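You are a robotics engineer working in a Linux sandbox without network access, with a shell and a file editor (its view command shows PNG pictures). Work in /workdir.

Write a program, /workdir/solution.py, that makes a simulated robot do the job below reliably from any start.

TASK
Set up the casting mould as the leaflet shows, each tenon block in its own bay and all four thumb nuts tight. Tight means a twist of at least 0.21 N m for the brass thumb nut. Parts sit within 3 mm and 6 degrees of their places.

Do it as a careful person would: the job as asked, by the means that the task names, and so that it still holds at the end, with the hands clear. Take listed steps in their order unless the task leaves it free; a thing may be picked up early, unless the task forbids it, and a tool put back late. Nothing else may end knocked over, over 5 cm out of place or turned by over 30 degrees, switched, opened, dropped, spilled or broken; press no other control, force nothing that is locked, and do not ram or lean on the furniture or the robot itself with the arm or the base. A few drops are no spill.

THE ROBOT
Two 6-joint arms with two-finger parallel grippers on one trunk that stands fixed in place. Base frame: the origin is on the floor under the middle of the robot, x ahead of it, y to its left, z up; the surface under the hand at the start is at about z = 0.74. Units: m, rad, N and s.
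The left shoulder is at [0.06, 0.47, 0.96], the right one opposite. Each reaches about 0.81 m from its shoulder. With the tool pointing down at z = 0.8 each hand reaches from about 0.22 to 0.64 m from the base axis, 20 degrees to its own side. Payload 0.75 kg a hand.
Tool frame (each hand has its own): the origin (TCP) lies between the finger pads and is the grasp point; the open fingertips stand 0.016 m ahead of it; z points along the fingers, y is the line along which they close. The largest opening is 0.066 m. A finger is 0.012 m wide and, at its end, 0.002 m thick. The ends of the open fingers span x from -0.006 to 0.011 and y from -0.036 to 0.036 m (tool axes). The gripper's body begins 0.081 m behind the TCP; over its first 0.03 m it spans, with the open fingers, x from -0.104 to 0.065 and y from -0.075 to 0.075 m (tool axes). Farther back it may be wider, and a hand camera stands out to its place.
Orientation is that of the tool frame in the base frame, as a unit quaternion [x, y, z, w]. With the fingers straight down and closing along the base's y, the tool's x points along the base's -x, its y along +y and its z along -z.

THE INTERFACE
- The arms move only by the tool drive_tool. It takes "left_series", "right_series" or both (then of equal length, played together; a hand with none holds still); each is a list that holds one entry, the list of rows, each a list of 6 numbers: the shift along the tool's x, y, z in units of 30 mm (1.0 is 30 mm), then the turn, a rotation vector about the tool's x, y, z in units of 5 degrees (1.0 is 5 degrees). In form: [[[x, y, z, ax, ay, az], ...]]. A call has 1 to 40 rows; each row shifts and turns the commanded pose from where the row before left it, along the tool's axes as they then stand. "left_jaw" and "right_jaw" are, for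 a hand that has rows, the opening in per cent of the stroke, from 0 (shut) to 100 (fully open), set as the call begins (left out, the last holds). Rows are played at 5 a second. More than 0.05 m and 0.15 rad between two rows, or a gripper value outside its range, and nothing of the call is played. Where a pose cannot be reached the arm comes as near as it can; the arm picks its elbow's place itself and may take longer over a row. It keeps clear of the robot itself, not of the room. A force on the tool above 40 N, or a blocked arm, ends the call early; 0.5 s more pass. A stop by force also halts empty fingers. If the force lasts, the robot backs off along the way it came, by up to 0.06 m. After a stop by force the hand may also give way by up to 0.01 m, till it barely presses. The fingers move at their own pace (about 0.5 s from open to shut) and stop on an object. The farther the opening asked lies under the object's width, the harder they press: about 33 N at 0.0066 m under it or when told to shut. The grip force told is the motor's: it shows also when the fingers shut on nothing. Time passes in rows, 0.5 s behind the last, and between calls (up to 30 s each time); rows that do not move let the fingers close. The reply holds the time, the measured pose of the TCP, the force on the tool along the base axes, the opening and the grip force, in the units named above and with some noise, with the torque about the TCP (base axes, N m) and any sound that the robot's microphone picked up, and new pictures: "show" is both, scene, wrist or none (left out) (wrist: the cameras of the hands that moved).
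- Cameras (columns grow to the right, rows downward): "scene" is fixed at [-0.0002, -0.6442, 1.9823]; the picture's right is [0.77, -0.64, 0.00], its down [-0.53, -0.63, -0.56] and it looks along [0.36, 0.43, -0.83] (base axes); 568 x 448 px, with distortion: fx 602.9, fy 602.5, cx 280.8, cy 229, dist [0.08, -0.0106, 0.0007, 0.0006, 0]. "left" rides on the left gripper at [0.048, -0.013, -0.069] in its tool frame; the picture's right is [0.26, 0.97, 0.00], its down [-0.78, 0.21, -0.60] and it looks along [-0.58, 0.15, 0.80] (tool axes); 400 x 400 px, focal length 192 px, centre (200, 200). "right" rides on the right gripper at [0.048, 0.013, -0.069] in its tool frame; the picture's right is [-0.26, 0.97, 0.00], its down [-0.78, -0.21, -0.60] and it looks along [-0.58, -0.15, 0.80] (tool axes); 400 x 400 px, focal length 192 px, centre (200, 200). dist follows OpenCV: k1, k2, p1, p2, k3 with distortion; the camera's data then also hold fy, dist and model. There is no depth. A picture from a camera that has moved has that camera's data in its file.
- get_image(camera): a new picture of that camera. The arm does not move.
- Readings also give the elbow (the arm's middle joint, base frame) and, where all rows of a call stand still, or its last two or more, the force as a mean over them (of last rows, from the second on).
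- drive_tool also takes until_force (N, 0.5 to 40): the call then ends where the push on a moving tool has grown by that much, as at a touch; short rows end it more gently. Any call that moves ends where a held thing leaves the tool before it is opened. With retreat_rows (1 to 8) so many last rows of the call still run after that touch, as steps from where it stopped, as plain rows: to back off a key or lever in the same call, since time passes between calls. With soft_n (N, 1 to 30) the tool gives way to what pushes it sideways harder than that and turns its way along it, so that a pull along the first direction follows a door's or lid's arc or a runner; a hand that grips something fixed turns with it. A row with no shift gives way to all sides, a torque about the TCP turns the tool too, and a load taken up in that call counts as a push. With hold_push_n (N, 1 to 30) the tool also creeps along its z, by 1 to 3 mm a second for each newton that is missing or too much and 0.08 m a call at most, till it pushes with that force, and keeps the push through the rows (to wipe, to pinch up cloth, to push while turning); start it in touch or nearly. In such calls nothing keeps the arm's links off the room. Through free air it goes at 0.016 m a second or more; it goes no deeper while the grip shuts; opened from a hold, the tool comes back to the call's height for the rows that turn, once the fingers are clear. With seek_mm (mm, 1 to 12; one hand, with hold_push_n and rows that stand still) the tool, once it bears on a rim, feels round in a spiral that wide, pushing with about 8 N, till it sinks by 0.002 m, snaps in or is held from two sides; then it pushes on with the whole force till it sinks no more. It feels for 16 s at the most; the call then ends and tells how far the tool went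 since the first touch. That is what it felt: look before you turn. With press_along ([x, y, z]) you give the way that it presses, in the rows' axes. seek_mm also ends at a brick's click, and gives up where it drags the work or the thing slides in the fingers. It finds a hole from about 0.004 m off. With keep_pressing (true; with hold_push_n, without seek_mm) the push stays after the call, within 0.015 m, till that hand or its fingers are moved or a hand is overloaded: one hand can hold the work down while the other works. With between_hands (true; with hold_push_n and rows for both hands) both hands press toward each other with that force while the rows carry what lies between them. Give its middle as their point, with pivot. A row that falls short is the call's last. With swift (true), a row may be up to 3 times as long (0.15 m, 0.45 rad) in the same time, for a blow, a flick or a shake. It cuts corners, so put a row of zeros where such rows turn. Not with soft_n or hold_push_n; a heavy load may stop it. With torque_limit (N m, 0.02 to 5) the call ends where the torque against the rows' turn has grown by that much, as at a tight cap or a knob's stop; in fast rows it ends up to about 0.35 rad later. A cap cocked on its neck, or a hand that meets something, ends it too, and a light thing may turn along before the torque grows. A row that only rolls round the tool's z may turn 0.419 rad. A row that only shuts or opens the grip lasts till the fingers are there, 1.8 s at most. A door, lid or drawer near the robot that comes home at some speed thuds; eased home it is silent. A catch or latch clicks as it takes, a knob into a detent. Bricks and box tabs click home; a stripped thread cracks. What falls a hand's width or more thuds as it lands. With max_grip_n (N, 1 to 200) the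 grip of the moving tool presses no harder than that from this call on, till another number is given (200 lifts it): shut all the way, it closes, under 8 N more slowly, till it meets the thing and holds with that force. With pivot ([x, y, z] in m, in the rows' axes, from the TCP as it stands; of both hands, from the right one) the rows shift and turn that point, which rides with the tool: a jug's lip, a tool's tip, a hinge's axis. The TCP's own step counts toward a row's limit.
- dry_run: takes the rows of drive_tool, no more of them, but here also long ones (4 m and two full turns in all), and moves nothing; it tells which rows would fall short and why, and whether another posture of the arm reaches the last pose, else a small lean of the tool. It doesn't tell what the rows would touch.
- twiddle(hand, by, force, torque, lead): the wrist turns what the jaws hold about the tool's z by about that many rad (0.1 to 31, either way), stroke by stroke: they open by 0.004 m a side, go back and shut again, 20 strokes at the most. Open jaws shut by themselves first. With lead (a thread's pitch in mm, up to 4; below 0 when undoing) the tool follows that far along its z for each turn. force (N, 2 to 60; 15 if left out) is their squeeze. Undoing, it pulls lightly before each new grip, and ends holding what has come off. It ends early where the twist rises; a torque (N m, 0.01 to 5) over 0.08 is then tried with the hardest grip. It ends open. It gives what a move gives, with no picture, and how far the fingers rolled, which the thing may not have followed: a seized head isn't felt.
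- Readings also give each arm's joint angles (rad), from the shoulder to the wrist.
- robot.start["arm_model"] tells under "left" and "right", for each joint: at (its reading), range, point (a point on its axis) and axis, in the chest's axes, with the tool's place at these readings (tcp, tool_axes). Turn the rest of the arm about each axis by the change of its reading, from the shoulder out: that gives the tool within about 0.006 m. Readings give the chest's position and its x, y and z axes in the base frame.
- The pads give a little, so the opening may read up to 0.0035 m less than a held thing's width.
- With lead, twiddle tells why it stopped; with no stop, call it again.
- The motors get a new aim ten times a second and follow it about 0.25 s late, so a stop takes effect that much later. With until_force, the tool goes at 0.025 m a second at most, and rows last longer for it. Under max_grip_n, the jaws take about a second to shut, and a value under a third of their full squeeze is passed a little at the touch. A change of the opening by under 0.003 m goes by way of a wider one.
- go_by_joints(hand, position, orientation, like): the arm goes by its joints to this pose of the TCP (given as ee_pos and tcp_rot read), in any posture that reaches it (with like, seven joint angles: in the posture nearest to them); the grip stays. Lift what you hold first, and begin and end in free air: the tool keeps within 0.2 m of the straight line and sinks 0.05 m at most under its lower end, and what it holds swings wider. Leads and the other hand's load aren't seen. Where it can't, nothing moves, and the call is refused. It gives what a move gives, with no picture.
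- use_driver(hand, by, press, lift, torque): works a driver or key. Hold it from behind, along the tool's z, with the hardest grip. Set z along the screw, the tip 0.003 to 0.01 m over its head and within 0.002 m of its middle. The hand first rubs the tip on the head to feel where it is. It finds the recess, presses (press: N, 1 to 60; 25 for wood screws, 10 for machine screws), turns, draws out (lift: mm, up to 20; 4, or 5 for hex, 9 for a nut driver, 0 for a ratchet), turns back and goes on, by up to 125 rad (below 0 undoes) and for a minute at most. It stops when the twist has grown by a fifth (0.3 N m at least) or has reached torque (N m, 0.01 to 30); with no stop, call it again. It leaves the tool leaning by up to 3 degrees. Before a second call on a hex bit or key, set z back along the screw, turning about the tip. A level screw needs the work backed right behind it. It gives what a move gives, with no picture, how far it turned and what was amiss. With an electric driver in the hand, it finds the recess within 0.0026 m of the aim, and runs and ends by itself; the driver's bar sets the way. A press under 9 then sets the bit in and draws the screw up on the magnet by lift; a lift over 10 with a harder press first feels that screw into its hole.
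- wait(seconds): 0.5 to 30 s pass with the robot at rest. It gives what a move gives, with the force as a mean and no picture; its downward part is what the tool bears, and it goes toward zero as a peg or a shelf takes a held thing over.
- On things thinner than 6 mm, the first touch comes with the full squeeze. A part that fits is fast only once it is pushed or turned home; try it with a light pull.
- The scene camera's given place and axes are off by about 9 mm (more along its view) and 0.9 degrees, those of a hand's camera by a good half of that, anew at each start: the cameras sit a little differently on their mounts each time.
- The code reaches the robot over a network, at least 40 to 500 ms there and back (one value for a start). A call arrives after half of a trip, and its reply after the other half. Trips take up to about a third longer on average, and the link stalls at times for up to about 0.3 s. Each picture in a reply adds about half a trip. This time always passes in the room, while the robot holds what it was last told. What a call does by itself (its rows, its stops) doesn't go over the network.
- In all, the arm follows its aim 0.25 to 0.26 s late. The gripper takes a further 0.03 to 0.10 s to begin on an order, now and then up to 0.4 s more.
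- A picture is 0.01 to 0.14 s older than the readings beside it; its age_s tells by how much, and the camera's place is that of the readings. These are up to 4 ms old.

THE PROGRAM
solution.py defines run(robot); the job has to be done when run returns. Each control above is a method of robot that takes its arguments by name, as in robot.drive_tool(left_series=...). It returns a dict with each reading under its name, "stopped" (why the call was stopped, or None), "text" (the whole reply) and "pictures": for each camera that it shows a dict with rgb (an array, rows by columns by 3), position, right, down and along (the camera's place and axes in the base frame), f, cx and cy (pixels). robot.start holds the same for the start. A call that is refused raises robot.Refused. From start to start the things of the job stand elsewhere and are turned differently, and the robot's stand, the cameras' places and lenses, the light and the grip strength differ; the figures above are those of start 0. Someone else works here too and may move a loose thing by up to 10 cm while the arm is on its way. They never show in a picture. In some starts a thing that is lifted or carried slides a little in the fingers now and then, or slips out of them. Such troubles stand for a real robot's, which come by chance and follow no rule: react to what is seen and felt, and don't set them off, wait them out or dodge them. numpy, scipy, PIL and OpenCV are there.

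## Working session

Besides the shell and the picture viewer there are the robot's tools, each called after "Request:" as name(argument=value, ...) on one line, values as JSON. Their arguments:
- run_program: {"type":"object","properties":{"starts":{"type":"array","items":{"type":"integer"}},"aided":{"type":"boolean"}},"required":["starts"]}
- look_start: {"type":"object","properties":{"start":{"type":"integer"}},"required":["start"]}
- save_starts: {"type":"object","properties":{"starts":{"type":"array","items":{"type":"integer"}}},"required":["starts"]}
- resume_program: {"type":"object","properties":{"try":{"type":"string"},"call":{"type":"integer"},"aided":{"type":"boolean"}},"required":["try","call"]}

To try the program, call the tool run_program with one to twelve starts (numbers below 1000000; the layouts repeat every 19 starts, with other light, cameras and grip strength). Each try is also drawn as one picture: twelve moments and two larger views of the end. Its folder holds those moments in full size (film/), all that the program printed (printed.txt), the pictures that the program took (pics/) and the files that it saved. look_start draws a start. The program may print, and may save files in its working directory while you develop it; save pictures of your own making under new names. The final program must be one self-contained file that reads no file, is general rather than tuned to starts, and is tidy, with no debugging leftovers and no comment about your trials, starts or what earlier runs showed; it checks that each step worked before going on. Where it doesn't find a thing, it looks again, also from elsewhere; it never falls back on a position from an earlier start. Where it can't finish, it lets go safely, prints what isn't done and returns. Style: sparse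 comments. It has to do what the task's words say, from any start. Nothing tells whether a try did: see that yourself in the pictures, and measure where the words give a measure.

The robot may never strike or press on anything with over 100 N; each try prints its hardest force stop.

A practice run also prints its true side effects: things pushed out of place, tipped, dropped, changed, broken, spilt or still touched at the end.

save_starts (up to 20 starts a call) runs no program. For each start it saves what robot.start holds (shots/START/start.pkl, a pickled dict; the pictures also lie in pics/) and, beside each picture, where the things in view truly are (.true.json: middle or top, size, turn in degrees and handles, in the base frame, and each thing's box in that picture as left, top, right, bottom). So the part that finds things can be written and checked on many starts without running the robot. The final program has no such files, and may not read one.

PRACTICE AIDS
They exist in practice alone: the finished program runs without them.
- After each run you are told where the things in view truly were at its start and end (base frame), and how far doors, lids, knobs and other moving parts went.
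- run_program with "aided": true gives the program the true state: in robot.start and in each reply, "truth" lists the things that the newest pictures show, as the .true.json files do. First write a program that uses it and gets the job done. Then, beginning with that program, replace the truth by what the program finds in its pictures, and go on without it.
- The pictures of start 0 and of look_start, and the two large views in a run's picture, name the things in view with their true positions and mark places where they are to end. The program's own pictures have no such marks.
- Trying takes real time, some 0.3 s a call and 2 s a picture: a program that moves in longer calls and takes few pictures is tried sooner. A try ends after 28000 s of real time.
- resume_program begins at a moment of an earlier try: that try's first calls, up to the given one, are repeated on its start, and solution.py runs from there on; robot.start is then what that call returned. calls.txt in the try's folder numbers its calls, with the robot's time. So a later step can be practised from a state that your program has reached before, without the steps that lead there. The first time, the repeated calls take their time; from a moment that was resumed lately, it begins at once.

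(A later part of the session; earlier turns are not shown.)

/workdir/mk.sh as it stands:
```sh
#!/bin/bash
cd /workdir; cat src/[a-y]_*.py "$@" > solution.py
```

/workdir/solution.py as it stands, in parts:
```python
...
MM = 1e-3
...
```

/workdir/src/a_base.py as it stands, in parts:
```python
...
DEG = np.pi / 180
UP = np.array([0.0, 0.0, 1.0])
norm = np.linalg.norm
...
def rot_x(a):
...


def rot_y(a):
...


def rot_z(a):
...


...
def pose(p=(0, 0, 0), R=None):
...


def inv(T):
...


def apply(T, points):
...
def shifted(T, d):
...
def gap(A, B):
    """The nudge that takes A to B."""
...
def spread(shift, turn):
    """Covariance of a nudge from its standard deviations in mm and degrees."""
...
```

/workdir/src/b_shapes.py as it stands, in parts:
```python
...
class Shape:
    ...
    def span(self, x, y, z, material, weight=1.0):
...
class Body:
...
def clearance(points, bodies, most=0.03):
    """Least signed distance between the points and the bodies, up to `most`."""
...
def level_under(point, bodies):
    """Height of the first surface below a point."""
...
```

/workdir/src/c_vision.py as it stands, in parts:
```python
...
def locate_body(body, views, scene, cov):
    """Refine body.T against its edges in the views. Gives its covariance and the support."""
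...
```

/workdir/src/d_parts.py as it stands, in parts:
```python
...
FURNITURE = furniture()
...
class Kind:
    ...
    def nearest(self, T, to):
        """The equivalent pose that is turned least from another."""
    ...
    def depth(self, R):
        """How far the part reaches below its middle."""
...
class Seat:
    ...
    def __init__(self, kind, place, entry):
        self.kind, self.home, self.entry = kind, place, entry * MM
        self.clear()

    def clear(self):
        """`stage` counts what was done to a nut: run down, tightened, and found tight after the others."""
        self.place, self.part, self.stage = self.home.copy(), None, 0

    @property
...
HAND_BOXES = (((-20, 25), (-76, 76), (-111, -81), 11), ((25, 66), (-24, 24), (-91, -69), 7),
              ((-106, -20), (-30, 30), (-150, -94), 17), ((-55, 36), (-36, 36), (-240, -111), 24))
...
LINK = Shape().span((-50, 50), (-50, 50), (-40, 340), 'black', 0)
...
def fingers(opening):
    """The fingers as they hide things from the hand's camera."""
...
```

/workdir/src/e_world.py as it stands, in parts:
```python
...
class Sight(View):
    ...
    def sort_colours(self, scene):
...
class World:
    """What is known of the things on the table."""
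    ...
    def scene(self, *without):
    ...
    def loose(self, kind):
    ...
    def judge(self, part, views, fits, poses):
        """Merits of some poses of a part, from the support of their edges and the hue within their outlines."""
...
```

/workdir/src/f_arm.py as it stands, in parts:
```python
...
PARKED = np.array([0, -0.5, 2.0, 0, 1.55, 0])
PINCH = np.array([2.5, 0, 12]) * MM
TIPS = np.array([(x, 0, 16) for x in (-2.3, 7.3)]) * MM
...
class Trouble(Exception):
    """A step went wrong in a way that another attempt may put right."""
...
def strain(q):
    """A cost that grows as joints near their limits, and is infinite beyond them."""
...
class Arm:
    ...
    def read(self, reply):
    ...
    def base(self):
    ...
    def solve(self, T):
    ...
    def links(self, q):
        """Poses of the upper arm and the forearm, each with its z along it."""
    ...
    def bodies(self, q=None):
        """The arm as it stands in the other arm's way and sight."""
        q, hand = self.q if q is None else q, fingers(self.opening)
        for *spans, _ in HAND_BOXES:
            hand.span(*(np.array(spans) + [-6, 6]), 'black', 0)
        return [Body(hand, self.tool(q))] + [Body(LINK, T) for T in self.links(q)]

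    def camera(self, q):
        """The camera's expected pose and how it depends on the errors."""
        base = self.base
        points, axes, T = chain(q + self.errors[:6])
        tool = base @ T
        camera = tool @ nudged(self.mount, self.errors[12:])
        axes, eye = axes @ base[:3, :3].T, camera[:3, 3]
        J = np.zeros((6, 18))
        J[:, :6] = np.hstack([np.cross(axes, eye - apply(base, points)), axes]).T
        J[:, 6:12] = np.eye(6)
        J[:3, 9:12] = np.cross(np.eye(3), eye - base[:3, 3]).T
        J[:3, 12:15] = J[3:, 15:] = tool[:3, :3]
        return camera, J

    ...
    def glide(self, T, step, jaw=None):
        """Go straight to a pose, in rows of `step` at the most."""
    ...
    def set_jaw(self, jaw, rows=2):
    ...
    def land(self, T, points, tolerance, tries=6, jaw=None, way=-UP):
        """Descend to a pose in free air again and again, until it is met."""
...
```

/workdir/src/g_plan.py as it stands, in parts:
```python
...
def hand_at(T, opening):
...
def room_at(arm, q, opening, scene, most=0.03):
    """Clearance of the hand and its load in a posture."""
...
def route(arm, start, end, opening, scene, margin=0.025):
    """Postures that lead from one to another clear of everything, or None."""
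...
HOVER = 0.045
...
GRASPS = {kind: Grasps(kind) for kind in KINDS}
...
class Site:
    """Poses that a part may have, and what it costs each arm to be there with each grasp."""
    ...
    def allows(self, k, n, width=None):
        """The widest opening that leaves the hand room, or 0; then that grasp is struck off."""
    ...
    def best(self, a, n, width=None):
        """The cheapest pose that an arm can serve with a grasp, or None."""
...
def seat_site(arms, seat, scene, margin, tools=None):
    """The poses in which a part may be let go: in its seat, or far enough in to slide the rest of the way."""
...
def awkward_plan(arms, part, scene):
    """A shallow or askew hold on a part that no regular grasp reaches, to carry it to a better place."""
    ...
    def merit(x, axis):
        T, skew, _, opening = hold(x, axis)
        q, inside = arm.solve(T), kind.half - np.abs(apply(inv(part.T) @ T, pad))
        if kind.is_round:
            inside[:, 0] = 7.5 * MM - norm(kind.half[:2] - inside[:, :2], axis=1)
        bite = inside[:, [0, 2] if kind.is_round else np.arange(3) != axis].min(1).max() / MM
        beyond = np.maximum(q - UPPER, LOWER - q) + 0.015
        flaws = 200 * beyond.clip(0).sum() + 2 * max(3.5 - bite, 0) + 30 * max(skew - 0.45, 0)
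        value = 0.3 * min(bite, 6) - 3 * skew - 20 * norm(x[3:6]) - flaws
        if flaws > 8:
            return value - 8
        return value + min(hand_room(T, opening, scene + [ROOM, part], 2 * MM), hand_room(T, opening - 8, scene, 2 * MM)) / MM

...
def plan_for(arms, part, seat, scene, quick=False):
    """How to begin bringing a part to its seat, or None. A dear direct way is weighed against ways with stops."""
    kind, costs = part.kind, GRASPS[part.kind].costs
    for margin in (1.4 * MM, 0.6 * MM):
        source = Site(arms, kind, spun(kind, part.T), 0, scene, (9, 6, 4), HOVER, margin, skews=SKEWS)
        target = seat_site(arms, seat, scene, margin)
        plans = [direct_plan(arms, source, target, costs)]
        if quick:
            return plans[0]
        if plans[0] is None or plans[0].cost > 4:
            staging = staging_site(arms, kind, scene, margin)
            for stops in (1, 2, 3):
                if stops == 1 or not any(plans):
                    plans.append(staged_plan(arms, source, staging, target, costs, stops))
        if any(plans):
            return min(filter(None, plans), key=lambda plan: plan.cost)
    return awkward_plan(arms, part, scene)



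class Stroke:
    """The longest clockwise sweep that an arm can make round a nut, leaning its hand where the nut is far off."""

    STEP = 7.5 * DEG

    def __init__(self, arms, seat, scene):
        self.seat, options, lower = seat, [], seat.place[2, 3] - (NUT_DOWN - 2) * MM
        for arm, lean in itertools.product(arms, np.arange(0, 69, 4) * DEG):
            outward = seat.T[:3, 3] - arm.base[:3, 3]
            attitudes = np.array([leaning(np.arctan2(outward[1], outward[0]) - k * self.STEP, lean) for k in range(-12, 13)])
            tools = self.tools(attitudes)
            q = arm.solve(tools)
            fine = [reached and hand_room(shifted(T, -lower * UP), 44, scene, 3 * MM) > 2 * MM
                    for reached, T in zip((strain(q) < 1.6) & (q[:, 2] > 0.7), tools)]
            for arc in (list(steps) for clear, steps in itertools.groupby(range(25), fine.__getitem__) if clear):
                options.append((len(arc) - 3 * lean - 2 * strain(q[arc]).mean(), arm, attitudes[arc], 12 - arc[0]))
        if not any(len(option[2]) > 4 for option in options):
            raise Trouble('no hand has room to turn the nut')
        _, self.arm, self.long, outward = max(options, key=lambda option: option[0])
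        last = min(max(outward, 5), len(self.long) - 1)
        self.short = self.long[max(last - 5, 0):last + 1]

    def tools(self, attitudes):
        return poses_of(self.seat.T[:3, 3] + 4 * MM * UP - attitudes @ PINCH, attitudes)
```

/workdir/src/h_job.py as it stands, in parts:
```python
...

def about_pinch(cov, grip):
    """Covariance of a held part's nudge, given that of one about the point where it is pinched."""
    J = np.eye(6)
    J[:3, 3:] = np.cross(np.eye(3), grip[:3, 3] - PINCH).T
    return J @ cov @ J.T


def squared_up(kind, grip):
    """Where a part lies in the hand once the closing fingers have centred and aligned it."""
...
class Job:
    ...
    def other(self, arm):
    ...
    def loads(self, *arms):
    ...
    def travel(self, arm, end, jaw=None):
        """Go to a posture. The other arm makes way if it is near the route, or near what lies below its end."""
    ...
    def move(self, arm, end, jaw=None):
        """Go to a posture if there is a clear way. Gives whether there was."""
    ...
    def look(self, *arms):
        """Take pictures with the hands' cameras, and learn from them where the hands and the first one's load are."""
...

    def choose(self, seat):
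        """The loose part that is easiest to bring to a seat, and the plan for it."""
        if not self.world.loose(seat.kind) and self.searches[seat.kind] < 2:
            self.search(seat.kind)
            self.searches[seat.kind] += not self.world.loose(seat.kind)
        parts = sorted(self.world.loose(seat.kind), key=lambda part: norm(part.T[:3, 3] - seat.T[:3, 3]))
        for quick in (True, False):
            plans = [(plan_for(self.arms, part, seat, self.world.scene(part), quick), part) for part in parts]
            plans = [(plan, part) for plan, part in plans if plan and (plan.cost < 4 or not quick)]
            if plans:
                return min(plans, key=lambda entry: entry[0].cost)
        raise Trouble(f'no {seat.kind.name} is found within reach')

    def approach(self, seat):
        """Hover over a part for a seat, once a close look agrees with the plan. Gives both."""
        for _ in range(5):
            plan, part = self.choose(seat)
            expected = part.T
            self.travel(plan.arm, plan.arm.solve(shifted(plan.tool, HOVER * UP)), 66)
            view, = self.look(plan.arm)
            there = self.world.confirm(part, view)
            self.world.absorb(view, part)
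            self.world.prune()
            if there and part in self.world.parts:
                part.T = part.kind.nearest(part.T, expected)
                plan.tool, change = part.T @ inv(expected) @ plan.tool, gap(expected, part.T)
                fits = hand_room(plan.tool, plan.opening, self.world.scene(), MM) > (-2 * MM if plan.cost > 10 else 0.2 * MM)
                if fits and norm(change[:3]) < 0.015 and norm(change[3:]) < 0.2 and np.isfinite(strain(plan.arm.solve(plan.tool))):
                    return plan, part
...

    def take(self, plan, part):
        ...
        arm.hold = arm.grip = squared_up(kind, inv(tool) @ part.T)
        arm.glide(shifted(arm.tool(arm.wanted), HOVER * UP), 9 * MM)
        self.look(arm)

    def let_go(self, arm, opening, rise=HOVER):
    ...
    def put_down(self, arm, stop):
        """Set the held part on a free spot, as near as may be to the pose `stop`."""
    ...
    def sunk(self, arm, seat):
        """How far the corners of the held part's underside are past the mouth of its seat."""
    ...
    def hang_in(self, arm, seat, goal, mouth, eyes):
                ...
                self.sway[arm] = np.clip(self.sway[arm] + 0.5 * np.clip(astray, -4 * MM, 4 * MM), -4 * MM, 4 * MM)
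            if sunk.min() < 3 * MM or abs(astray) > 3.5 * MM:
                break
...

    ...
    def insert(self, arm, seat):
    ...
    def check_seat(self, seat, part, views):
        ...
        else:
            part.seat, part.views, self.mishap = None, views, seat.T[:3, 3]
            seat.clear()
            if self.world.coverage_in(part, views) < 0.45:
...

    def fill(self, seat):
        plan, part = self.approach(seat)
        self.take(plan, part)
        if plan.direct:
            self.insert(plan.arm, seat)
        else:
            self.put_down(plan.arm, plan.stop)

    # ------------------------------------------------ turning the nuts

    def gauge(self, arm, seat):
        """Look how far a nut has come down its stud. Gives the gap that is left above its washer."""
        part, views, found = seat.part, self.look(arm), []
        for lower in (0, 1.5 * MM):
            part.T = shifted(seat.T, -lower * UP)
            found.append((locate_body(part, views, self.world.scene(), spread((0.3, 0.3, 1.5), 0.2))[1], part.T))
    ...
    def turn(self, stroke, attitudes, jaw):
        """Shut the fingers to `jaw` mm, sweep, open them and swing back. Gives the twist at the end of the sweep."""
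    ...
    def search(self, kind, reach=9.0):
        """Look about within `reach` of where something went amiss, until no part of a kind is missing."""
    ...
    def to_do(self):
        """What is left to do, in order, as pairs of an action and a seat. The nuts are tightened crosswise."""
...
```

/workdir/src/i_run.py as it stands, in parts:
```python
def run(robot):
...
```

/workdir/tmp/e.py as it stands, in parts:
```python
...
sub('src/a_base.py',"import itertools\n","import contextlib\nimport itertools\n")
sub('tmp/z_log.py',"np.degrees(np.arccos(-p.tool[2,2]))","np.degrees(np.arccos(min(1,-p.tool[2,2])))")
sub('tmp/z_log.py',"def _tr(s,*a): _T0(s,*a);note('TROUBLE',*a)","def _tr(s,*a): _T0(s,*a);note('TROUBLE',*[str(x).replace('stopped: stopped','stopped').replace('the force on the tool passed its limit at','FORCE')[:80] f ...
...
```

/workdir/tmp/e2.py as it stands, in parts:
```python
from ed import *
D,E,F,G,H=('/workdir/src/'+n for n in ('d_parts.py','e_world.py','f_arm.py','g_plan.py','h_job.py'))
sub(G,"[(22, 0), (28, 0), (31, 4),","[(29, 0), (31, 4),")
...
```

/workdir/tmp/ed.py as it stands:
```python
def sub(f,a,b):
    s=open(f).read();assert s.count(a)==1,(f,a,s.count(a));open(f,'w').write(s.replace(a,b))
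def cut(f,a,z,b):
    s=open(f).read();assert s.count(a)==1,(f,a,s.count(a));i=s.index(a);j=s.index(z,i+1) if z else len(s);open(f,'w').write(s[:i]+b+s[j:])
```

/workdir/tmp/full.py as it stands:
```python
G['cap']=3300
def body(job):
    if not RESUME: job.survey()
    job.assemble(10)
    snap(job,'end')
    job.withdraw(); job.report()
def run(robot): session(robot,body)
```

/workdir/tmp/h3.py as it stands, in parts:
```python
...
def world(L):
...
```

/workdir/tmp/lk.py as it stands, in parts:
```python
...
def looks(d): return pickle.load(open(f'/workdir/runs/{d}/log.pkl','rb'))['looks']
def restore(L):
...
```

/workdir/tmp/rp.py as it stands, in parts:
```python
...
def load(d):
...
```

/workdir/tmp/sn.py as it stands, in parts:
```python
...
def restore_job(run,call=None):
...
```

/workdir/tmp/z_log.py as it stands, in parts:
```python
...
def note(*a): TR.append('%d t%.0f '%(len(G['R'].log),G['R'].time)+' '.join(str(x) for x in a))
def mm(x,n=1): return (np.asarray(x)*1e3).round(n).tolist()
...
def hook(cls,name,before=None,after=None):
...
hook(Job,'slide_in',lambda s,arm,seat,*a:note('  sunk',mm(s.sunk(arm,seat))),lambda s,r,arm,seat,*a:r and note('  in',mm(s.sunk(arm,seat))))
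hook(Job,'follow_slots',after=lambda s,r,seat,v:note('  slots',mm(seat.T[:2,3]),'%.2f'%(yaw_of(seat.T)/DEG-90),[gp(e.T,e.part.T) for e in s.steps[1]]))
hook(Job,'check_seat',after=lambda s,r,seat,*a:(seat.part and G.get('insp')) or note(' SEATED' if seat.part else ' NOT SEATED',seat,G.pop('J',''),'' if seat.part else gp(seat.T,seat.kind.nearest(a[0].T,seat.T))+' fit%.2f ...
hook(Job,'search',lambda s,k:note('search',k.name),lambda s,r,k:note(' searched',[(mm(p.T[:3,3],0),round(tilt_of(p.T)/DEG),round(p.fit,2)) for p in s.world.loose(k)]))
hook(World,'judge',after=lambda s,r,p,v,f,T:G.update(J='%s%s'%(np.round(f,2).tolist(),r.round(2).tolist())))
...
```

View /workdir/tmp/o.png

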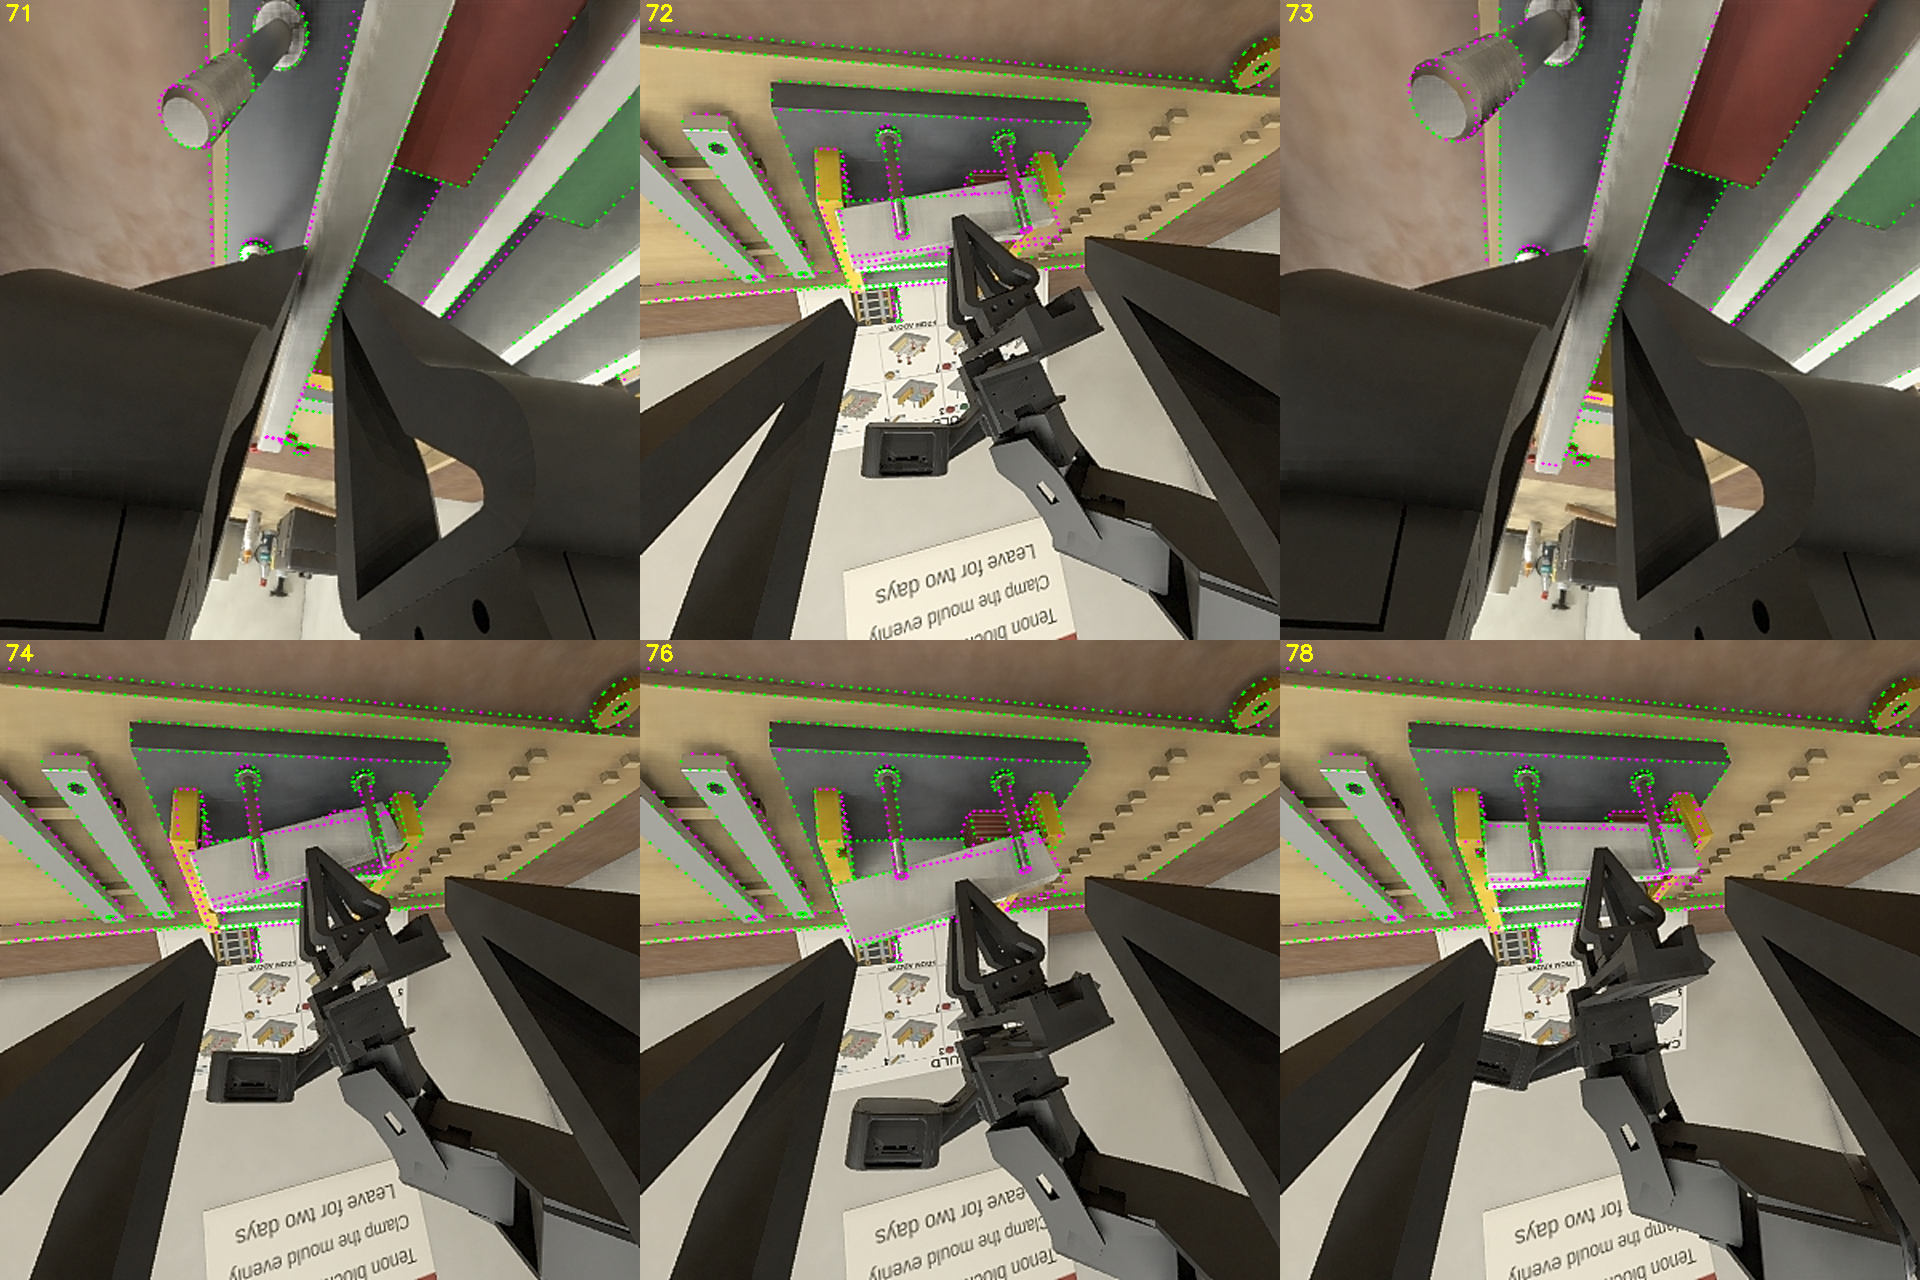

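```bash
cd /workdir/tmp; export OPENBLAS_NUM_THREADS=1; cat > h4.py <<'E'
from lk import *
import glob,re,time
def case(run,n,k=2):
    Ls=looks(run);V=[restore(Ls[n+i])[0] for i in range(k)];_,parts,part=restore(Ls[n]);W=World();W.parts=parts
    for v in V: v.sort_colours(W.scene()+[part])
    tool,grip=Ls[n]['tool'],Ls[n]['grip'];turn=np.kron(np.eye(2),tool[:3,:3]);found=[]
    for a0,sh,an in ((0,.9,1),(0,1,7),(0,4.5,7),(4,1,2.5),(-4,1,2.5),(8,1,2.5),(-8,1,2.5)):
        g=pose(PINCH,rot_y(a0*DEG))@pose(-PINCH)@grip;part.T=tool@g
        cov=about_pinch(spread((sh,.4,sh),(.5,an,.5)),g)
        f=locate_body(part,V,W.scene()+[part],turn@cov@turn.T)[1];found.append((f,part.kind.nearest(part.T,tool@grip)))
    m=W.judge(part,V,*zip(*found))
    print(run[-2:],n,' '.join('%.2f/%.1f'%(x,gap(grip,inv(tool)@T)[4]/DEG) for x,(f,T) in zip(m,found)))
for n in (69,71,73,75,77,79): case('027_start20',n)
for d in ('027_start23','027_start29','027_start31'):
    T=open('/workdir/runs/'+d+'/trace.txt').read().split('\n');bay=False
    for a,b in zip(T,T[1:]):
        if 'SNAP' in a: bay='bay' in a
        if bay and 'peck' in a and 'look#' in b: case(d,int(re.search(r'look#(\d+)',b)[1]),len(eval(re.search(r'cam (\[.*?\])',b)[1])))
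E
python3 h4.py
```

```text
20 69 0.42/-0.0 0.41/-0.1 0.41/-1.2 0.42/0.0 0.40/-0.7 0.42/0.7 0.36/-4.3
20 71 0.43/-0.3 0.42/-1.9 0.42/-3.6 0.43/-0.2 0.41/-3.5 0.42/1.7 0.42/-3.7
20 73 0.44/-0.1 0.44/-0.1 0.44/-0.2 0.45/1.7 0.43/-1.4 0.45/3.5 0.44/-1.9
20 75 0.41/-0.1 0.41/-0.3 0.41/-0.9 0.42/-0.0 0.41/-0.5 0.42/0.9 0.33/-8.3
20 77 0.58/0.2 0.53/3.8 0.48/-4.1 0.52/3.9 0.51/-1.8 0.53/4.1 0.50/-2.0
20 79 0.59/-0.1 0.55/0.0 0.55/0.0 0.55/0.1 0.62/-0.8 0.54/0.1 0.59/-0.2
23 73 0.76/0.1 0.76/0.1 0.76/0.1 0.76/0.2 0.76/0.1 0.76/0.2 0.76/0.1
23 77 0.76/0.3 0.76/0.3 0.76/0.3 0.76/0.3 0.76/0.3 0.76/0.3 0.76/0.3
23 81 0.77/0.3 0.77/0.3 0.77/0.3 0.78/0.3 0.78/0.2 0.78/0.3 0.78/0.2
23 85 0.76/0.1 0.76/0.1 0.76/0.1 0.77/0.1 0.77/0.1 0.76/0.2 0.76/0.0
23 89 0.81/0.1 0.81/0.1 0.81/0.1 0.81/0.1 0.81/0.0 0.81/0.2 0.81/-0.0
23 99 0.72/0.2 0.72/0.2 0.73/0.2 0.73/0.2 0.73/0.1 0.73/0.3 0.72/0.1
23 103 0.72/0.1 0.72/0.1 0.72/0.1 0.72/0.1 0.72/0.0 0.72/0.2 0.73/-0.0
23 109 0.72/0.1 0.72/0.1 0.72/0.1 0.71/0.1 0.71/0.0 0.69/0.2 0.72/-0.0
23 113 0.76/0.1 0.76/0.1 0.76/0.2 0.76/0.2 0.76/0.1 0.75/0.2 0.75/0.0
23 126 0.45/0.3 0.45/0.3 0.45/0.3 0.45/0.4 0.45/0.2 0.45/0.4 0.45/0.1
23 136 0.51/0.0 0.51/0.0 0.51/0.0 0.51/0.2 0.51/0.0 0.51/0.3 0.51/-0.1
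29 41 0.73/-0.0 0.73/-0.0 0.73/-0.0 0.74/-0.0 0.74/-0.1 0.72/0.1 0.72/-0.1
29 45 0.73/-0.1 0.73/-0.1 0.73/-0.1 0.73/-0.0 0.73/-0.2 0.73/-0.0 0.73/-0.2
29 49 0.77/0.0 0.77/0.0 0.77/0.0 0.77/0.1 0.76/-0.1 0.76/0.1 0.77/-0.1
29 59 0.68/0.0 0.68/0.0 0.68/0.0 0.69/0.1 0.70/-0.0 0.69/0.1 0.69/-0.1
29 69 0.49/0.3 0.49/0.3 0.49/0.4 0.50/0.4 0.50/0.3 0.49/0.5 0.49/0.2
29 73 0.59/0.0 0.59/0.0 0.59/0.0 0.60/0.1 0.60/-0.0 0.60/0.1 0.60/-0.1
29 83 0.62/-0.0 0.62/-0.0 0.62/-0.0 0.61/0.2 0.61/0.1 0.62/0.1 0.55/-5.3
29 87 0.67/0.1 0.67/0.1 0.67/0.1 0.67/0.1 0.67/0.0 0.67/0.1 0.67/-0.0
31 44 0.67/-0.1 0.68/-0.1 0.68/-0.1 0.68/-0.0 0.68/-0.1 0.67/0.0 0.67/-0.2
31 54 0.44/0.3 0.44/0.3 0.44/0.4 0.44/0.5 0.44/0.3 0.45/0.5 0.44/0.2
31 64 0.50/0.1 0.50/0.2 0.50/0.2 0.50/0.3 0.50/0.0 0.50/0.4 0.50/-0.1
31 74 0.61/0.1 0.61/0.1 0.62/0.3 0.61/0.2 0.61/0.1 0.61/0.3 0.61/-0.1
```

```bash
cd /workdir/tmp; python3 - <<'E'
from ed import *
H='/workdir/src/h_job.py'
sub(H,"if sunk.min() < 3 * MM or abs(astray) > 3.5 * MM:","if sunk.min() < 3 * MM or max(abs(astray), np.ptp(sunk)) > 3.5 * MM:")
sub('z_log.py',"hook(Job,'follow_slots'","hook(Job,'hang_in',lambda s,arm,seat,*a:note('  sunk',mm(s.sunk(arm,seat))),lambda s,r,arm,seat,g,mouth,*a:note('  in' if r else '  out',mm(s.sunk(arm,seat)),'y',mm(gap(mouth,arm.tool()@arm.grip)[1]),'sway',mm(s.sway[arm])))\nhook(Job,'follow_slots'")
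sub('z_log.py',"hook(Job,'search',lambda s,k:note('search',k.name),lambda s,r,k:","hook(Job,'search',lambda s,k,*a:note('search',k.name),lambda s,r,k,*a:")
sub('z_log.py',"(seat.part and G.get('insp'))","(seat.part and (G.get('insp') or seat.kind is END_WALL and any(b.part for b in s.steps[2])))")
sub('full.py',"3300","3500")
E
cd ..; ./mk.sh tmp/z_log.py tmp/full.py; python3 -c "import solution"; python3 -m pyflakes solution.py 2>/dev/null | head; sed -n '/def insert/,/def check_seat/p' src/h_job.py
```

```text
    def insert(self, arm, seat):
        eyes = None
        for attempt in range(len(GROPING)):
            goal, mouth, opening = self.release_pose(arm, seat)
            if seat.kind.is_round:
                outward = unit((mouth[:3, 3] - arm.camera(arm.q)[0][:3, 3]) * [1, 1, 0])
                goal, mouth = (shifted(T, GROPING[attempt] * MM * outward) for T in (goal, mouth))
            off = gap(arm.tool() @ arm.grip, mouth)
            if eyes is None or norm(off[:2]) > 0.012 or norm(off[3:]) > 0.3:
                eyes = self.hover(arm, seat)
            else:
                self.peck(arm, seat, mouth, attempt)
            before, views = inv(PLATE.T), self.look(*eyes)
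            goal, mouth = PLATE.T @ before @ np.array([goal, mouth])
            if (self.hang_in if seat.kind is BAY_WALL else self.slide_in)(arm, seat, goal, mouth, eyes):
                part = self.let_go(arm, opening, HOVER + (mouth[2, 3] - goal[2, 3]) / 2)
                views = self.look(*eyes)
                self.check_seat(seat, part, views)
                for end in self.steps[1] * (seat.kind is BAY_WALL):
                    self.check_seat(end, end.part, views)
                return
            if self.sunk(arm, seat).max() > -5 * MM:
                arm.glide(shifted(arm.tool(), (self.sunk(arm, seat).max() + 9 * MM) * UP), 4 * MM)
                views = self.look(*eyes)
            if seat.kind is BAY_WALL:
                self.follow_slots(seat, views)
        raise Trouble(f'the {seat.kind.name} does not go in')

    def check_seat(self, seat, part, views):
```

```bash
cd /workdir; ls shots | head -30 | tr '\n' ' '; python3 - <<'E'
import json,glob
for f in sorted(glob.glob('/workdir/shots/0/pics/*scene*.true.json')):
    d=json.load(open(f))
    for t in (d if isinstance(d,list) else d.get('things',d)): print(str(t)[:200])
E
```

```text
0 1 10 11 12 13 14 15 16 17 18 2 3 4 5 6 7 8 9 {'name': 'red tenon block', 'centre': [0.364, -0.402, 0.756], 'size': [0.045, 0.032, 0.032], 'yaw': -94.0, 'tilt': 0, 'foot_top_z': [0.74, 0.772], 'box': [327, 382, 353, 413]}
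{'name': 'green tenon block', 'centre': [0.306, -0.285, 0.756], 'size': [0.045, 0.032, 0.032], 'yaw': -5.0, 'tilt': 0, 'foot_top_z': [0.74, 0.772], 'box': [269, 358, 295, 387]}
{'name': 'blue tenon block', 'centre': [0.551, -0.379, 0.762], 'size': [0.045, 0.032, 0.032], 'yaw': -38.0, 'tilt': 17, 'foot_top_z': [0.74, 0.785], 'box': [382, 326, 407, 344]}
{'name': 'yellow end wall', 'centre': [0.691, 0.346, 0.763], 'size': [0.166, 0.016, 0.046], 'yaw': -97.0, 'tilt': 0, 'foot_top_z': [0.74, 0.786], 'box': [224, 96, 260, 145]}
{'name': 'yellow end wall', 'centre': [0.628, 0.277, 0.775], 'size': [0.166, 0.016, 0.046], 'yaw': -90.0, 'tilt': 0, 'foot_top_z': [0.752, 0.798], 'box': [218, 118, 260, 167]}
{'name': 'white bay wall', 'centre': [0.397, 0.277, 0.773], 'size': [0.161, 0.01, 0.042], 'yaw': -90.0, 'tilt': 0, 'foot_top_z': [0.752, 0.794], 'box': [152, 163, 188, 211]}
{'name': 'white bay wall', 'centre': [0.442, 0.277, 0.773], 'size': [0.161, 0.01, 0.042], 'yaw': -90.0, 'tilt': 0, 'foot_top_z': [0.752, 0.794], 'box': [162, 153, 202, 202]}
{'name': 'white bay wall', 'centre': [0.487, 0.277, 0.773], 'size': [0.161, 0.01, 0.042], 'yaw': -90.0, 'tilt': 0, 'foot_top_z': [0.752, 0.794], 'box': [176, 145, 216, 192]}
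{'name': 'white bay wall', 'centre': [0.532, 0.277, 0.773], 'size': [0.161, 0.01, 0.042], 'yaw': -90.0, 'tilt': 0, 'foot_top_z': [0.752, 0.794], 'box': [190, 137, 230, 180]}
{'name': 'aluminium clamp bar', 'centre': [0.51, -0.127, 0.768], 'size': [0.024, 0.22, 0.012], 'yaw': -90.0, 'tilt': 0, 'foot_top_z': [0.762, 0.774], 'box': [265, 238, 343, 298]}
{'name': 'aluminium clamp bar', 'centre': [0.51, -0.183, 0.768], 'size': [0.024, 0.22, 0.012], 'yaw': -90.0, 'tilt': 0, 'foot_top_z': [0.762, 0.774], 'box': [281, 253, 359, 316]}
{'name': 'thick red washer', 'centre': [0.54, -0.438, 0.744], 'size': [0.022, 0.022, 0.009], 'yaw': -108.0, 'tilt': 0, 'foot_top_z': [0.74, 0.749], 'box': [405, 355, 416, 366]}
{'name': 'thick red washer', 'centre': [0.581, -0.305, 0.756], 'size': [0.022, 0.022, 0.009], 'yaw': -110.0, 'tilt': 0, 'foot_top_z': [0.752, 0.761], 'box': [375, 299, 385, 310]}
{'name': 'thick red washer', 'centre': [0.729, -0.251, 0.744], 'size': [0.022, 0.022, 0.009], 'yaw': -62.0, 'tilt': 0, 'foot_top_z': [0.74, 0.749], 'box': [402, 251, 411, 261]}
{'name': 'thick red washer', 'centre': [0.754, -0.343, 0.744], 'size': [0.022, 0.022, 0.009], 'yaw': -60.0, 'tilt': 0, 'foot_top_z': [0.74, 0.749], 'box': [437, 272, 448, 281]}
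{'name': 'brass thumb nut', 'centre': [0.686, -0.32, 0.748], 'size': [0.03, 0.03, 0.016], 'yaw': -171.0, 'tilt': 0, 'foot_top_z': [0.74, 0.756], 'box': [409, 278, 423, 291]}
```

View /workdir/start0/pics/000_scene.png

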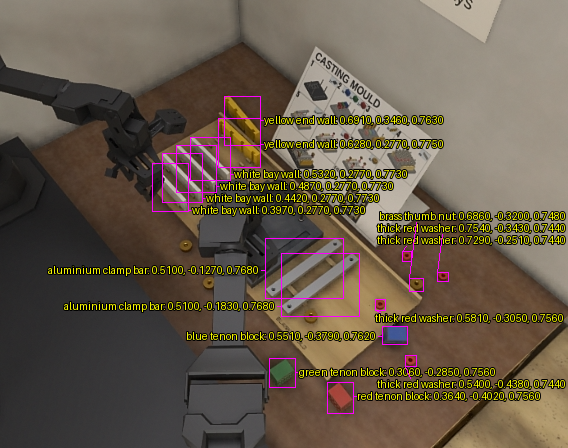

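```bash
cd /workdir; python3 - <<'E'
import json,glob
for s in range(19):
    out=set()
    for f in sorted(glob.glob(f'/workdir/shots/{s}/pics/*.true.json')):
        d=json.load(open(f))
        for t in (d if isinstance(d,list) else d.get('things',d)):
            if ('wall' in t['name'] or 'bar' in t['name']):
                h=round((t['foot_top_z'][1]-t['foot_top_z'][0])*1e3)
                if t['tilt'] or h not in (46,42,12) or t['foot_top_z'][0]<0.75: out.add((t['name'].split()[1],*t['centre'][:2],t['yaw'],t['tilt'],h))
    print(s,sorted(out))
E
ls runs | grep 'start0$'
```

```text
0 [('end', 0.691, 0.346, -97.0, 0, 46)]
1 []
2 [('clamp', 0.562, -0.277, 88.0, 0, 12)]
3 []
4 [('clamp', 0.665, -0.415, -85.0, 0, 12)]
5 [('clamp', 0.268, -0.085, 164.0, 0, 12), ('end', 0.673, 0.186, -93.0, 0, 46), ('end', 0.702, 0.443, 69.0, 0, 46)]
6 [('clamp', 0.641, -0.398, 96.0, 0, 12)]
7 []
8 [('clamp', 0.365, -0.242, -91.0, 6, 35)]
9 []
10 []
11 []
12 [('clamp', 0.295, 0.055, 170.0, 0, 12)]
13 []
14 []
15 []
16 [('clamp', 0.353, -0.105, 0.0, 0, 12)]
17 [('end', 0.739, 0.328, 98.0, 0, 46)]
18 [('clamp', 0.393, -0.224, 97.0, 5, 31)]
010_start0
015_start0
```

```bash
cd /workdir/tmp; cat > e3.py <<'E'
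from ed import *
D,E,F,G,H=('/workdir/src/'+n for n in ('d_parts.py','e_world.py','f_arm.py','g_plan.py','h_job.py'))
sub(G,"""    return awkward_plan(arms, part, scene)

""","""    return awkward_plan(arms, part, scene)


def meeting(giver, taker, seat, scene):
    \"\"\"The pose in which a held part is to pass to the other hand, and that hand's grasp in the part's frame.\"\"\"
    kind, grasps, middle = seat.kind, GRASPS[seat.kind], (giver.base[:3, 3] + taker.base[:3, 3]) / 2
    poses = np.array([pose(middle + (x, 0, z), rot_z(yaw * DEG) @ rot_y(pitch * DEG) @ rot_x(roll * DEG))
                      for x, z, yaw, pitch, roll in itertools.product(
                          (0.24, 0.29), (-0.12, -0.06), (-30, 0, 30, 150, 180, 210), (0, -25, 25), range(45, 360, 90))])
    q = giver.solve(poses @ inv(giver.grip))
    costs = strain(q) + 10 * poses[:, 2, 3] + 3 * poses[:, 2, 0] ** 2
    roomy = [k for k in np.argsort(costs)[:60] if np.isfinite(costs[k]) and room_at(giver, q[k], 66, scene) > 0.02][:24]
    site = Site([taker], kind, poses[roomy], costs[roomy], scene, (11,), 0, 3 * MM)
    target, hand = seat_site([taker], seat, scene, 1.4 * MM), [Body(hand_shape(66), inv(giver.grip))]
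    while roomy:
        total = site.cost[0] + 3 * grasps.costs + target.cost[0].min(0).clip(max=4)
        k, n = np.unravel_index(total.argmin(), total.shape)
        if not np.isfinite(total[k, n]):
            break
        onward = target.cost[0, :, n].min()
        if min(clearance(hand_at(grasps.tools[n], grasps.widths[n] + extra), hand) for extra in (0, 22)) < 7 * MM:
            site.cost[0, :, n] = np.inf
        elif site.allows(k, n):
            target.best(0, n)
            if target.cost[0, :, n].min() == onward:
                return site.poses[k], grasps.tools[n], onward < 4
    raise Trouble(f'the {kind.name} cannot be passed to the other hand')
""")
sub(G,"        value = 0.3 * min(bite, 6) - 3 * skew - 20 * norm(x[3:6]) - flaws\n","        value = 0.3 * min(bite, 6) - 3 * skew - 20 * norm(x[3:6]) - 0.5 * x[2] ** 2 - flaws\n")
cut(F,"        q, hand = self.q if q is None","    def camera(",'''        q = self.q if q is None else q
        return [Body(hand_shape(self.opening), self.tool(q))] + [Body(LINK, T) for T in self.links(q)]

''')
s=open(D).read().rstrip('\n')+'''


def hand_shape(opening):
    """The whole hand, with some room to spare round its bulk."""
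    shape = fingers(opening)
    for *spans, _ in HAND_BOXES:
        shape.span(*(np.array(spans) + [-6, 6]), 'black', 0)
    return shape


'''
open(D,'w').write(s)
cut(H,"    def choose(","    def approach(",'''    def choose(self, seat):
        """The loose part that is easiest to bring to a seat, and the plan for it. Strays on the plate come first."""
        strays = [part for part in self.world.parts if part.seat is None and is_on_plate(part)]
        for part in sorted(strays, key=lambda part: part.kind is seat.kind):
            own = next(free for free in [seat] + self.seats if free.kind is part.kind and not free.part)
            plan = plan_for(self.arms, part, own, self.world.scene(part))
            if plan:
                return plan, part
        if not self.world.loose(seat.kind) and self.searches[seat.kind] < 2:
            self.search(seat.kind)
            self.searches[seat.kind] += not self.world.loose(seat.kind)
        parts = sorted(self.world.loose(seat.kind), key=lambda part: norm(part.T[:3, 3] - seat.T[:3, 3]))
        for quick in (True, False):
            plans = [(plan_for(self.arms, part, seat, self.world.scene(part), quick), part) for part in parts]
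            plans = [(plan, part) for plan, part in plans if plan and (plan.cost < 4 or not quick)]
            if plans:
                return min(plans, key=lambda entry: entry[0].cost)
        raise Trouble(f'no {seat.kind.name} is found within reach')

''')
sub(H,"def about_pinch(",'''def is_on_plate(part):
    return (np.abs(apply(inv(PLATE.T), part.T[:3, 3]))[:2] < PLATE.shape.high[:2]).all()


def about_pinch(''')
sub(H,"""        arm.glide(shifted(arm.tool(arm.wanted), HOVER * UP), 9 * MM)
        self.look(arm)
""","""        arm.glide(shifted(arm.tool(arm.wanted), (HOVER + 0.015 * is_on_plate(part)) * UP), 9 * MM)
        self.look(arm)

    def hand_over(self, giver, seat):
        \"\"\"Pass a part that lay flat to the other hand, which takes it by its faces. Gives whether that can fit it.\"\"\"
        taker, part, width = self.other(giver), giver.held, 2 * seat.kind.half[1] / MM
        where, grasp, direct = meeting(giver, taker, seat, self.world.scene())
        self.travel(giver, giver.solve(where @ inv(giver.grip)))
        if not self.move(taker, taker.solve(where @ grasp @ pose(-0.06 * UP)), width + 22):
            raise Trouble(f'no clear way for the {taker.name} arm')
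        self.look(giver, taker)
        tool = giver.tool() @ giver.grip @ grasp
        taker.land(tool @ pose(-0.025 * UP), TIPS, 2 * MM, 3, way=tool[:3, 2])
        taker.glide(tool, 5 * MM)
        grip = inv(taker.tool()) @ giver.tool() @ giver.grip
        taker.set_jaw(0, 3)
        if not width - 4.5 < taker.opening < width + 4:
            taker.set_jaw(width + 22)
            taker.glide(tool @ pose(-0.06 * UP), 8 * MM)
            raise Trouble(f'the other hand did not close on the {part.kind.name}')
        giver.held, taker.held, taker.width = None, part, width
        taker.hold = taker.grip = squared_up(part.kind, grip)
        giver.set_jaw(66, 3)
        giver.glide(giver.tool(giver.wanted) @ pose(-0.07 * UP), 8 * MM)
        self.look(taker, giver)
        return direct
""")
cut(H,"    def fill(","    # ------------------------------------------------ turning",'''    def fill(self, seat):
        """Bring a part nearer to a seat, or into it. An end wall can only go in once the bay walls are out."""
        for bay in self.steps[2] * (seat.kind is END_WALL):
            bay.clear()
        plan, part = self.approach(seat)
        self.take(plan, part)
        arm, direct = plan.arm, plan.direct
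        if part.kind in (END_WALL, BAY_WALL, BAR) and abs(arm.grip[1, 2]) > 0.7:
            arm, direct = self.other(arm), self.hand_over(arm, self.vacancy(part, seat))
        if direct and part.kind is seat.kind:
            self.insert(arm, seat)
        else:
            self.put_down(arm, plan.stop)

''')
sub(H,"""            own = next(free for free in [seat] + self.seats if free.kind is part.kind and not free.part)
            plan = plan_for(self.arms, part, own, self.world.scene(part))
""","""            plan = plan_for(self.arms, part, self.vacancy(part, seat), self.world.scene(part))
""")
sub(H,"    def choose(",'''    def vacancy(self, part, *first):
        return next(seat for seat in [*first, *self.seats] if seat.kind is part.kind and not seat.part)

    def choose(''')
sub(D,"""        self.kind, self.home, self.entry = kind, place, entry * MM
""","""        self.kind, self.home, self.entry, self.part = kind, place, entry * MM, None
""")
sub(D,"""        self.place, self.part, self.stage = self.home.copy(), None, 0
""","""        if self.part:
            self.part.seat = None
        self.place, self.part, self.stage = self.home.copy(), None, 0
""")
sub(H,"            part.seat, part.views, self.mishap = None, views, seat.T[:3, 3]\n","            part.views, self.mishap = views, seat.T[:3, 3]\n")
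E
python3 e3.py; cat > h5.py <<'E'
from sn import *
import time
np.set_printoptions(suppress=True,linewidth=200,precision=2)
rng=np.random.default_rng(1)
for trial in range(10):
    kind=(END_WALL,BAY_WALL,BAR)[trial%3]
    job=restore_job('027_start22',{END_WALL:150,BAY_WALL:227,BAR:309}[kind]);seat=job.to_do()[0][1];part=job.world.loose(kind)[0]
    for a in job.arms: a.q=a.wanted=PARKED
    while True:
        xy=rng.uniform((-.23,-.4),(.1,.35));R=rot_z(rng.uniform(0,6.3))@rot_x(rng.choice([-1,1])*np.pi/2)
        part.T=pose((*xy,level_under(np.r_[xy,.2],FURNITURE)+kind.depth(R)+1e-4),R)
        if clearance(apply(part.T,kind.skin*.98),job.world.scene(part))>0: break
    t=time.time();plan=plan_for(job.arms,part,seat,job.world.scene(part));t1=time.time()
    if not plan: print(kind.name,part.T[:3,3],'none');continue
    g=plan.arm;job.world.parts.remove(part);g.held=part;g.grip=squared_up(kind,inv(plan.tool)@part.T);g.width=g.opening=plan.width;k=job.other(g)
    print(kind.name,part.T[:3,3]*1e3,g.name,'c%.1f lean%.0f'%(plan.cost,np.degrees(np.arccos(-plan.tool[2,2]))),apply(inv(g.grip),PINCH)*1e3,'op',plan.opening,'%.0fs'%(t1-t),end=' | ')
    if abs(g.grip[1,2])<.7: print('regular');continue
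    w,gr,d=meeting(g,k,seat,job.world.scene());t2=time.time()
    qg=g.solve(w@inv(g.grip));qk=k.solve(w@gr@pose(-.06*UP))
    r1=route(g,g.solve(shifted(plan.tool,HOVER*UP)),qg,g.opening,job.world.scene()+k.bodies());g.q=qg
    r2=route(k,PARKED,qk,40,job.world.scene()+g.bodies()+job.loads(g))
    print(w[:3,3]*1e3,w[:3,0],apply(gr,PINCH)*1e3,'leans',np.degrees(np.arccos(-np.array([(w@inv(g.grip))[2,2],(w@gr)[2,2]]))).round(),'st',strain(np.array([qg,qk])),d,r1 and len(r1),r2 and len(r2),'%.0fs'%(t2-t1))
E
export OPENBLAS_NUM_THREADS=1; python3 h5.py
```

```text
end wall [  72.71 -370.31    8.1 ] right c16.2 lean3 [ 0.15  1.59 -0.  ] op 55.0139248487276 27s | [-191.45  -21.95  150.2 ] [-0.87 -0.5   0.  ] [39.  0. 15.] leans [45. 48.] st [0.03 0.03] True 2 1 1s
bay wall [-209.42   81.     -6.9 ] left c16.6 lean6 [-0.68 -3.03 -0.  ] op 51.098357918028974 64s | [-191.62  -22.02   90.64] [-0.78  0.45 -0.42] [-12.   0.   7.] leans [54. 43.] st [0.3  0.03] True 3 1 0s
clamp bar [  34.78 -256.51   12.1 ] right c16.2 lean7 [0.77 0.9  0.  ] op 21.042091867632955 29s | [-141.67  -21.95  150.68] [0.87 0.5  0.  ] [15.   0.   1.5] leans [45. 57.] st [0.03 0.04] True 2 1 0s
end wall [ -91.01 -320.56    8.1 ] right c16.2 lean7 [-0.91 -0.55 -0.  ] op 55.042532512619665 27s | [-191.45  -21.95   90.2 ] [-0.87 -0.5   0.  ] [-39.   0. -15.] leans [45. 48.] st [0.05 0.14] True 3 1 0s
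bay wall [-204.56  -33.66   -6.9 ] right c16.6 lean5 [ 1.77 -3.09 -0.  ] op 51.046545786778964 65s | [-191.62  -22.02   90.64] [0.87 0.5  0.  ] [24.  0.  7.] leans [45. 52.] st [0.04 0.06] True 2 1 0s
clamp bar [-30.12 204.53  12.1 ] left c16.3 lean3 [ 0.62 -4.73 -0.  ] op 21.05399172868828 35s | [-141.67  -21.95  150.68] [-0.87  0.5   0.  ] [-15.    0.    1.5] leans [45. 57.] st [0.03 0.05] True 2 1 0s
end wall [-182.48  138.03   -3.9 ] left c16.3 lean8 [ 0.16 -3.03  0.  ] op 55.06854331270079 33s | [-191.45  -21.95  150.2 ] [ 0.78 -0.45 -0.42] [-8.  0. -8.] leans [46. 52.] st [0.02 0.02] False 2 3 0s
bay wall [-214.82 -268.87   -6.9 ] right c16.7 lean11 [ 3.3 -3.9 -0. ] op 51.487810098581505 81s | [-191.62  -22.02   90.64] [ 0.78  0.45 -0.42] [-12.   0.   7.] leans [57. 40.] st [0.05 0.03] True 2 1 0s
clamp bar [-199.12   49.64    0.1 ] left c16.2 lean5 [-0.19  0.12 -0.  ] op 21.06965111969304 31s | [-191.67  -21.95  150.68] [-0.87  0.5   0.  ] [15.   0.   1.5] leans [45. 57.] st [0.03 0.04] True 2 2 0s
end wall [-223.45 -338.61   -3.9 ] right c16.6 lean14 [ 1.67 -4.23  0.  ] op 58.844853933725474 26s | [-191.45  -21.95   90.2 ] [-0.87 -0.5   0.  ] [-39.   0. -15.] leans [46. 48.] st [0.67 0.14] True 3 1 1s
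```

```bash
cd /workdir/tmp; export OPENBLAS_NUM_THREADS=1; sed 's/range(10)/range(1,2)/' h5.py > h6.py; python3 -m cProfile -s cumtime h6.py 2>&1 | grep -v "numpy\|{" | head -30 | cut -c1-150
```

```text
bay wall [-61.1  312.85  15.1 ] left c16.6 lean2 [ 0.62  3.42 -0.  ] op 51.07547347874071 78s | [-191.62  -22.02   90.64] [ 0.78 -0.45  0.42] [12.  0.
         35320278 function calls (35304998 primitive calls) in 79.898 seconds

   Ordered by: cumulative time

   ncalls  tottime  percall  cumtime  percall filename:lineno(function)
        1    0.001    0.001   79.898   79.898 h6.py:1(<module>)
        1    0.001    0.001   78.358   78.358 g_plan.py:326(plan_for)
    31902    0.924    0.000   75.203    0.002 g_plan.py:139(hand_room)
    97159   23.733    0.000   74.314    0.001 b_shapes.py:126(clearance)
        6    0.040    0.007   53.606    8.934 g_plan.py:260(staged_plan)
    13857    0.054    0.000   53.566    0.004 g_plan.py:188(best)
    17642    0.097    0.000   53.471    0.003 g_plan.py:177(allows)
    13236    0.015    0.000   33.300    0.003 g_plan.py:183(<genexpr>)
        1    0.000    0.000   23.387   23.387 g_plan.py:287(awkward_plan)
        2    0.002    0.001   23.386   11.693 e_world.py:52(climb)
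       16    0.009    0.001   23.383    1.461 g_plan.py:317(<lambda>)
     4970    0.124    0.000   23.373    0.005 g_plan.py:302(merit)
  1950110    0.542    0.000   16.012    0.000 _methods.py:66(_all)
  2054699   15.250    0.000   15.488    0.000 a_base.py:56(apply)
  1958593    5.349    0.000   11.065    0.000 a_base.py:52(inv)
   243849    0.560    0.000    6.879    0.000 b_shapes.py:121(outside)
  1991109    2.103    0.000    5.839    0.000 a_base.py:44(pose)
  2062864    2.746    0.000    3.880    0.000 _twodim_base_impl.py:176(eye)
   249962    0.074    0.000    2.736    0.000 _methods.py:41(_amax)
   262649    0.969    0.000    2.505    0.000 _linalg.py:2623(norm)
     6400    0.065    0.000    1.288    0.000 f_arm.py:123(solve)
        2    0.011    0.005    1.228    0.614 g_plan.py:211(staging_site)
       56    0.003    0.000    1.085    0.019 __init__.py:1(<module>)
     6400    0.421    0.000    1.008    0.000 f_arm.py:39(joints_for)
```

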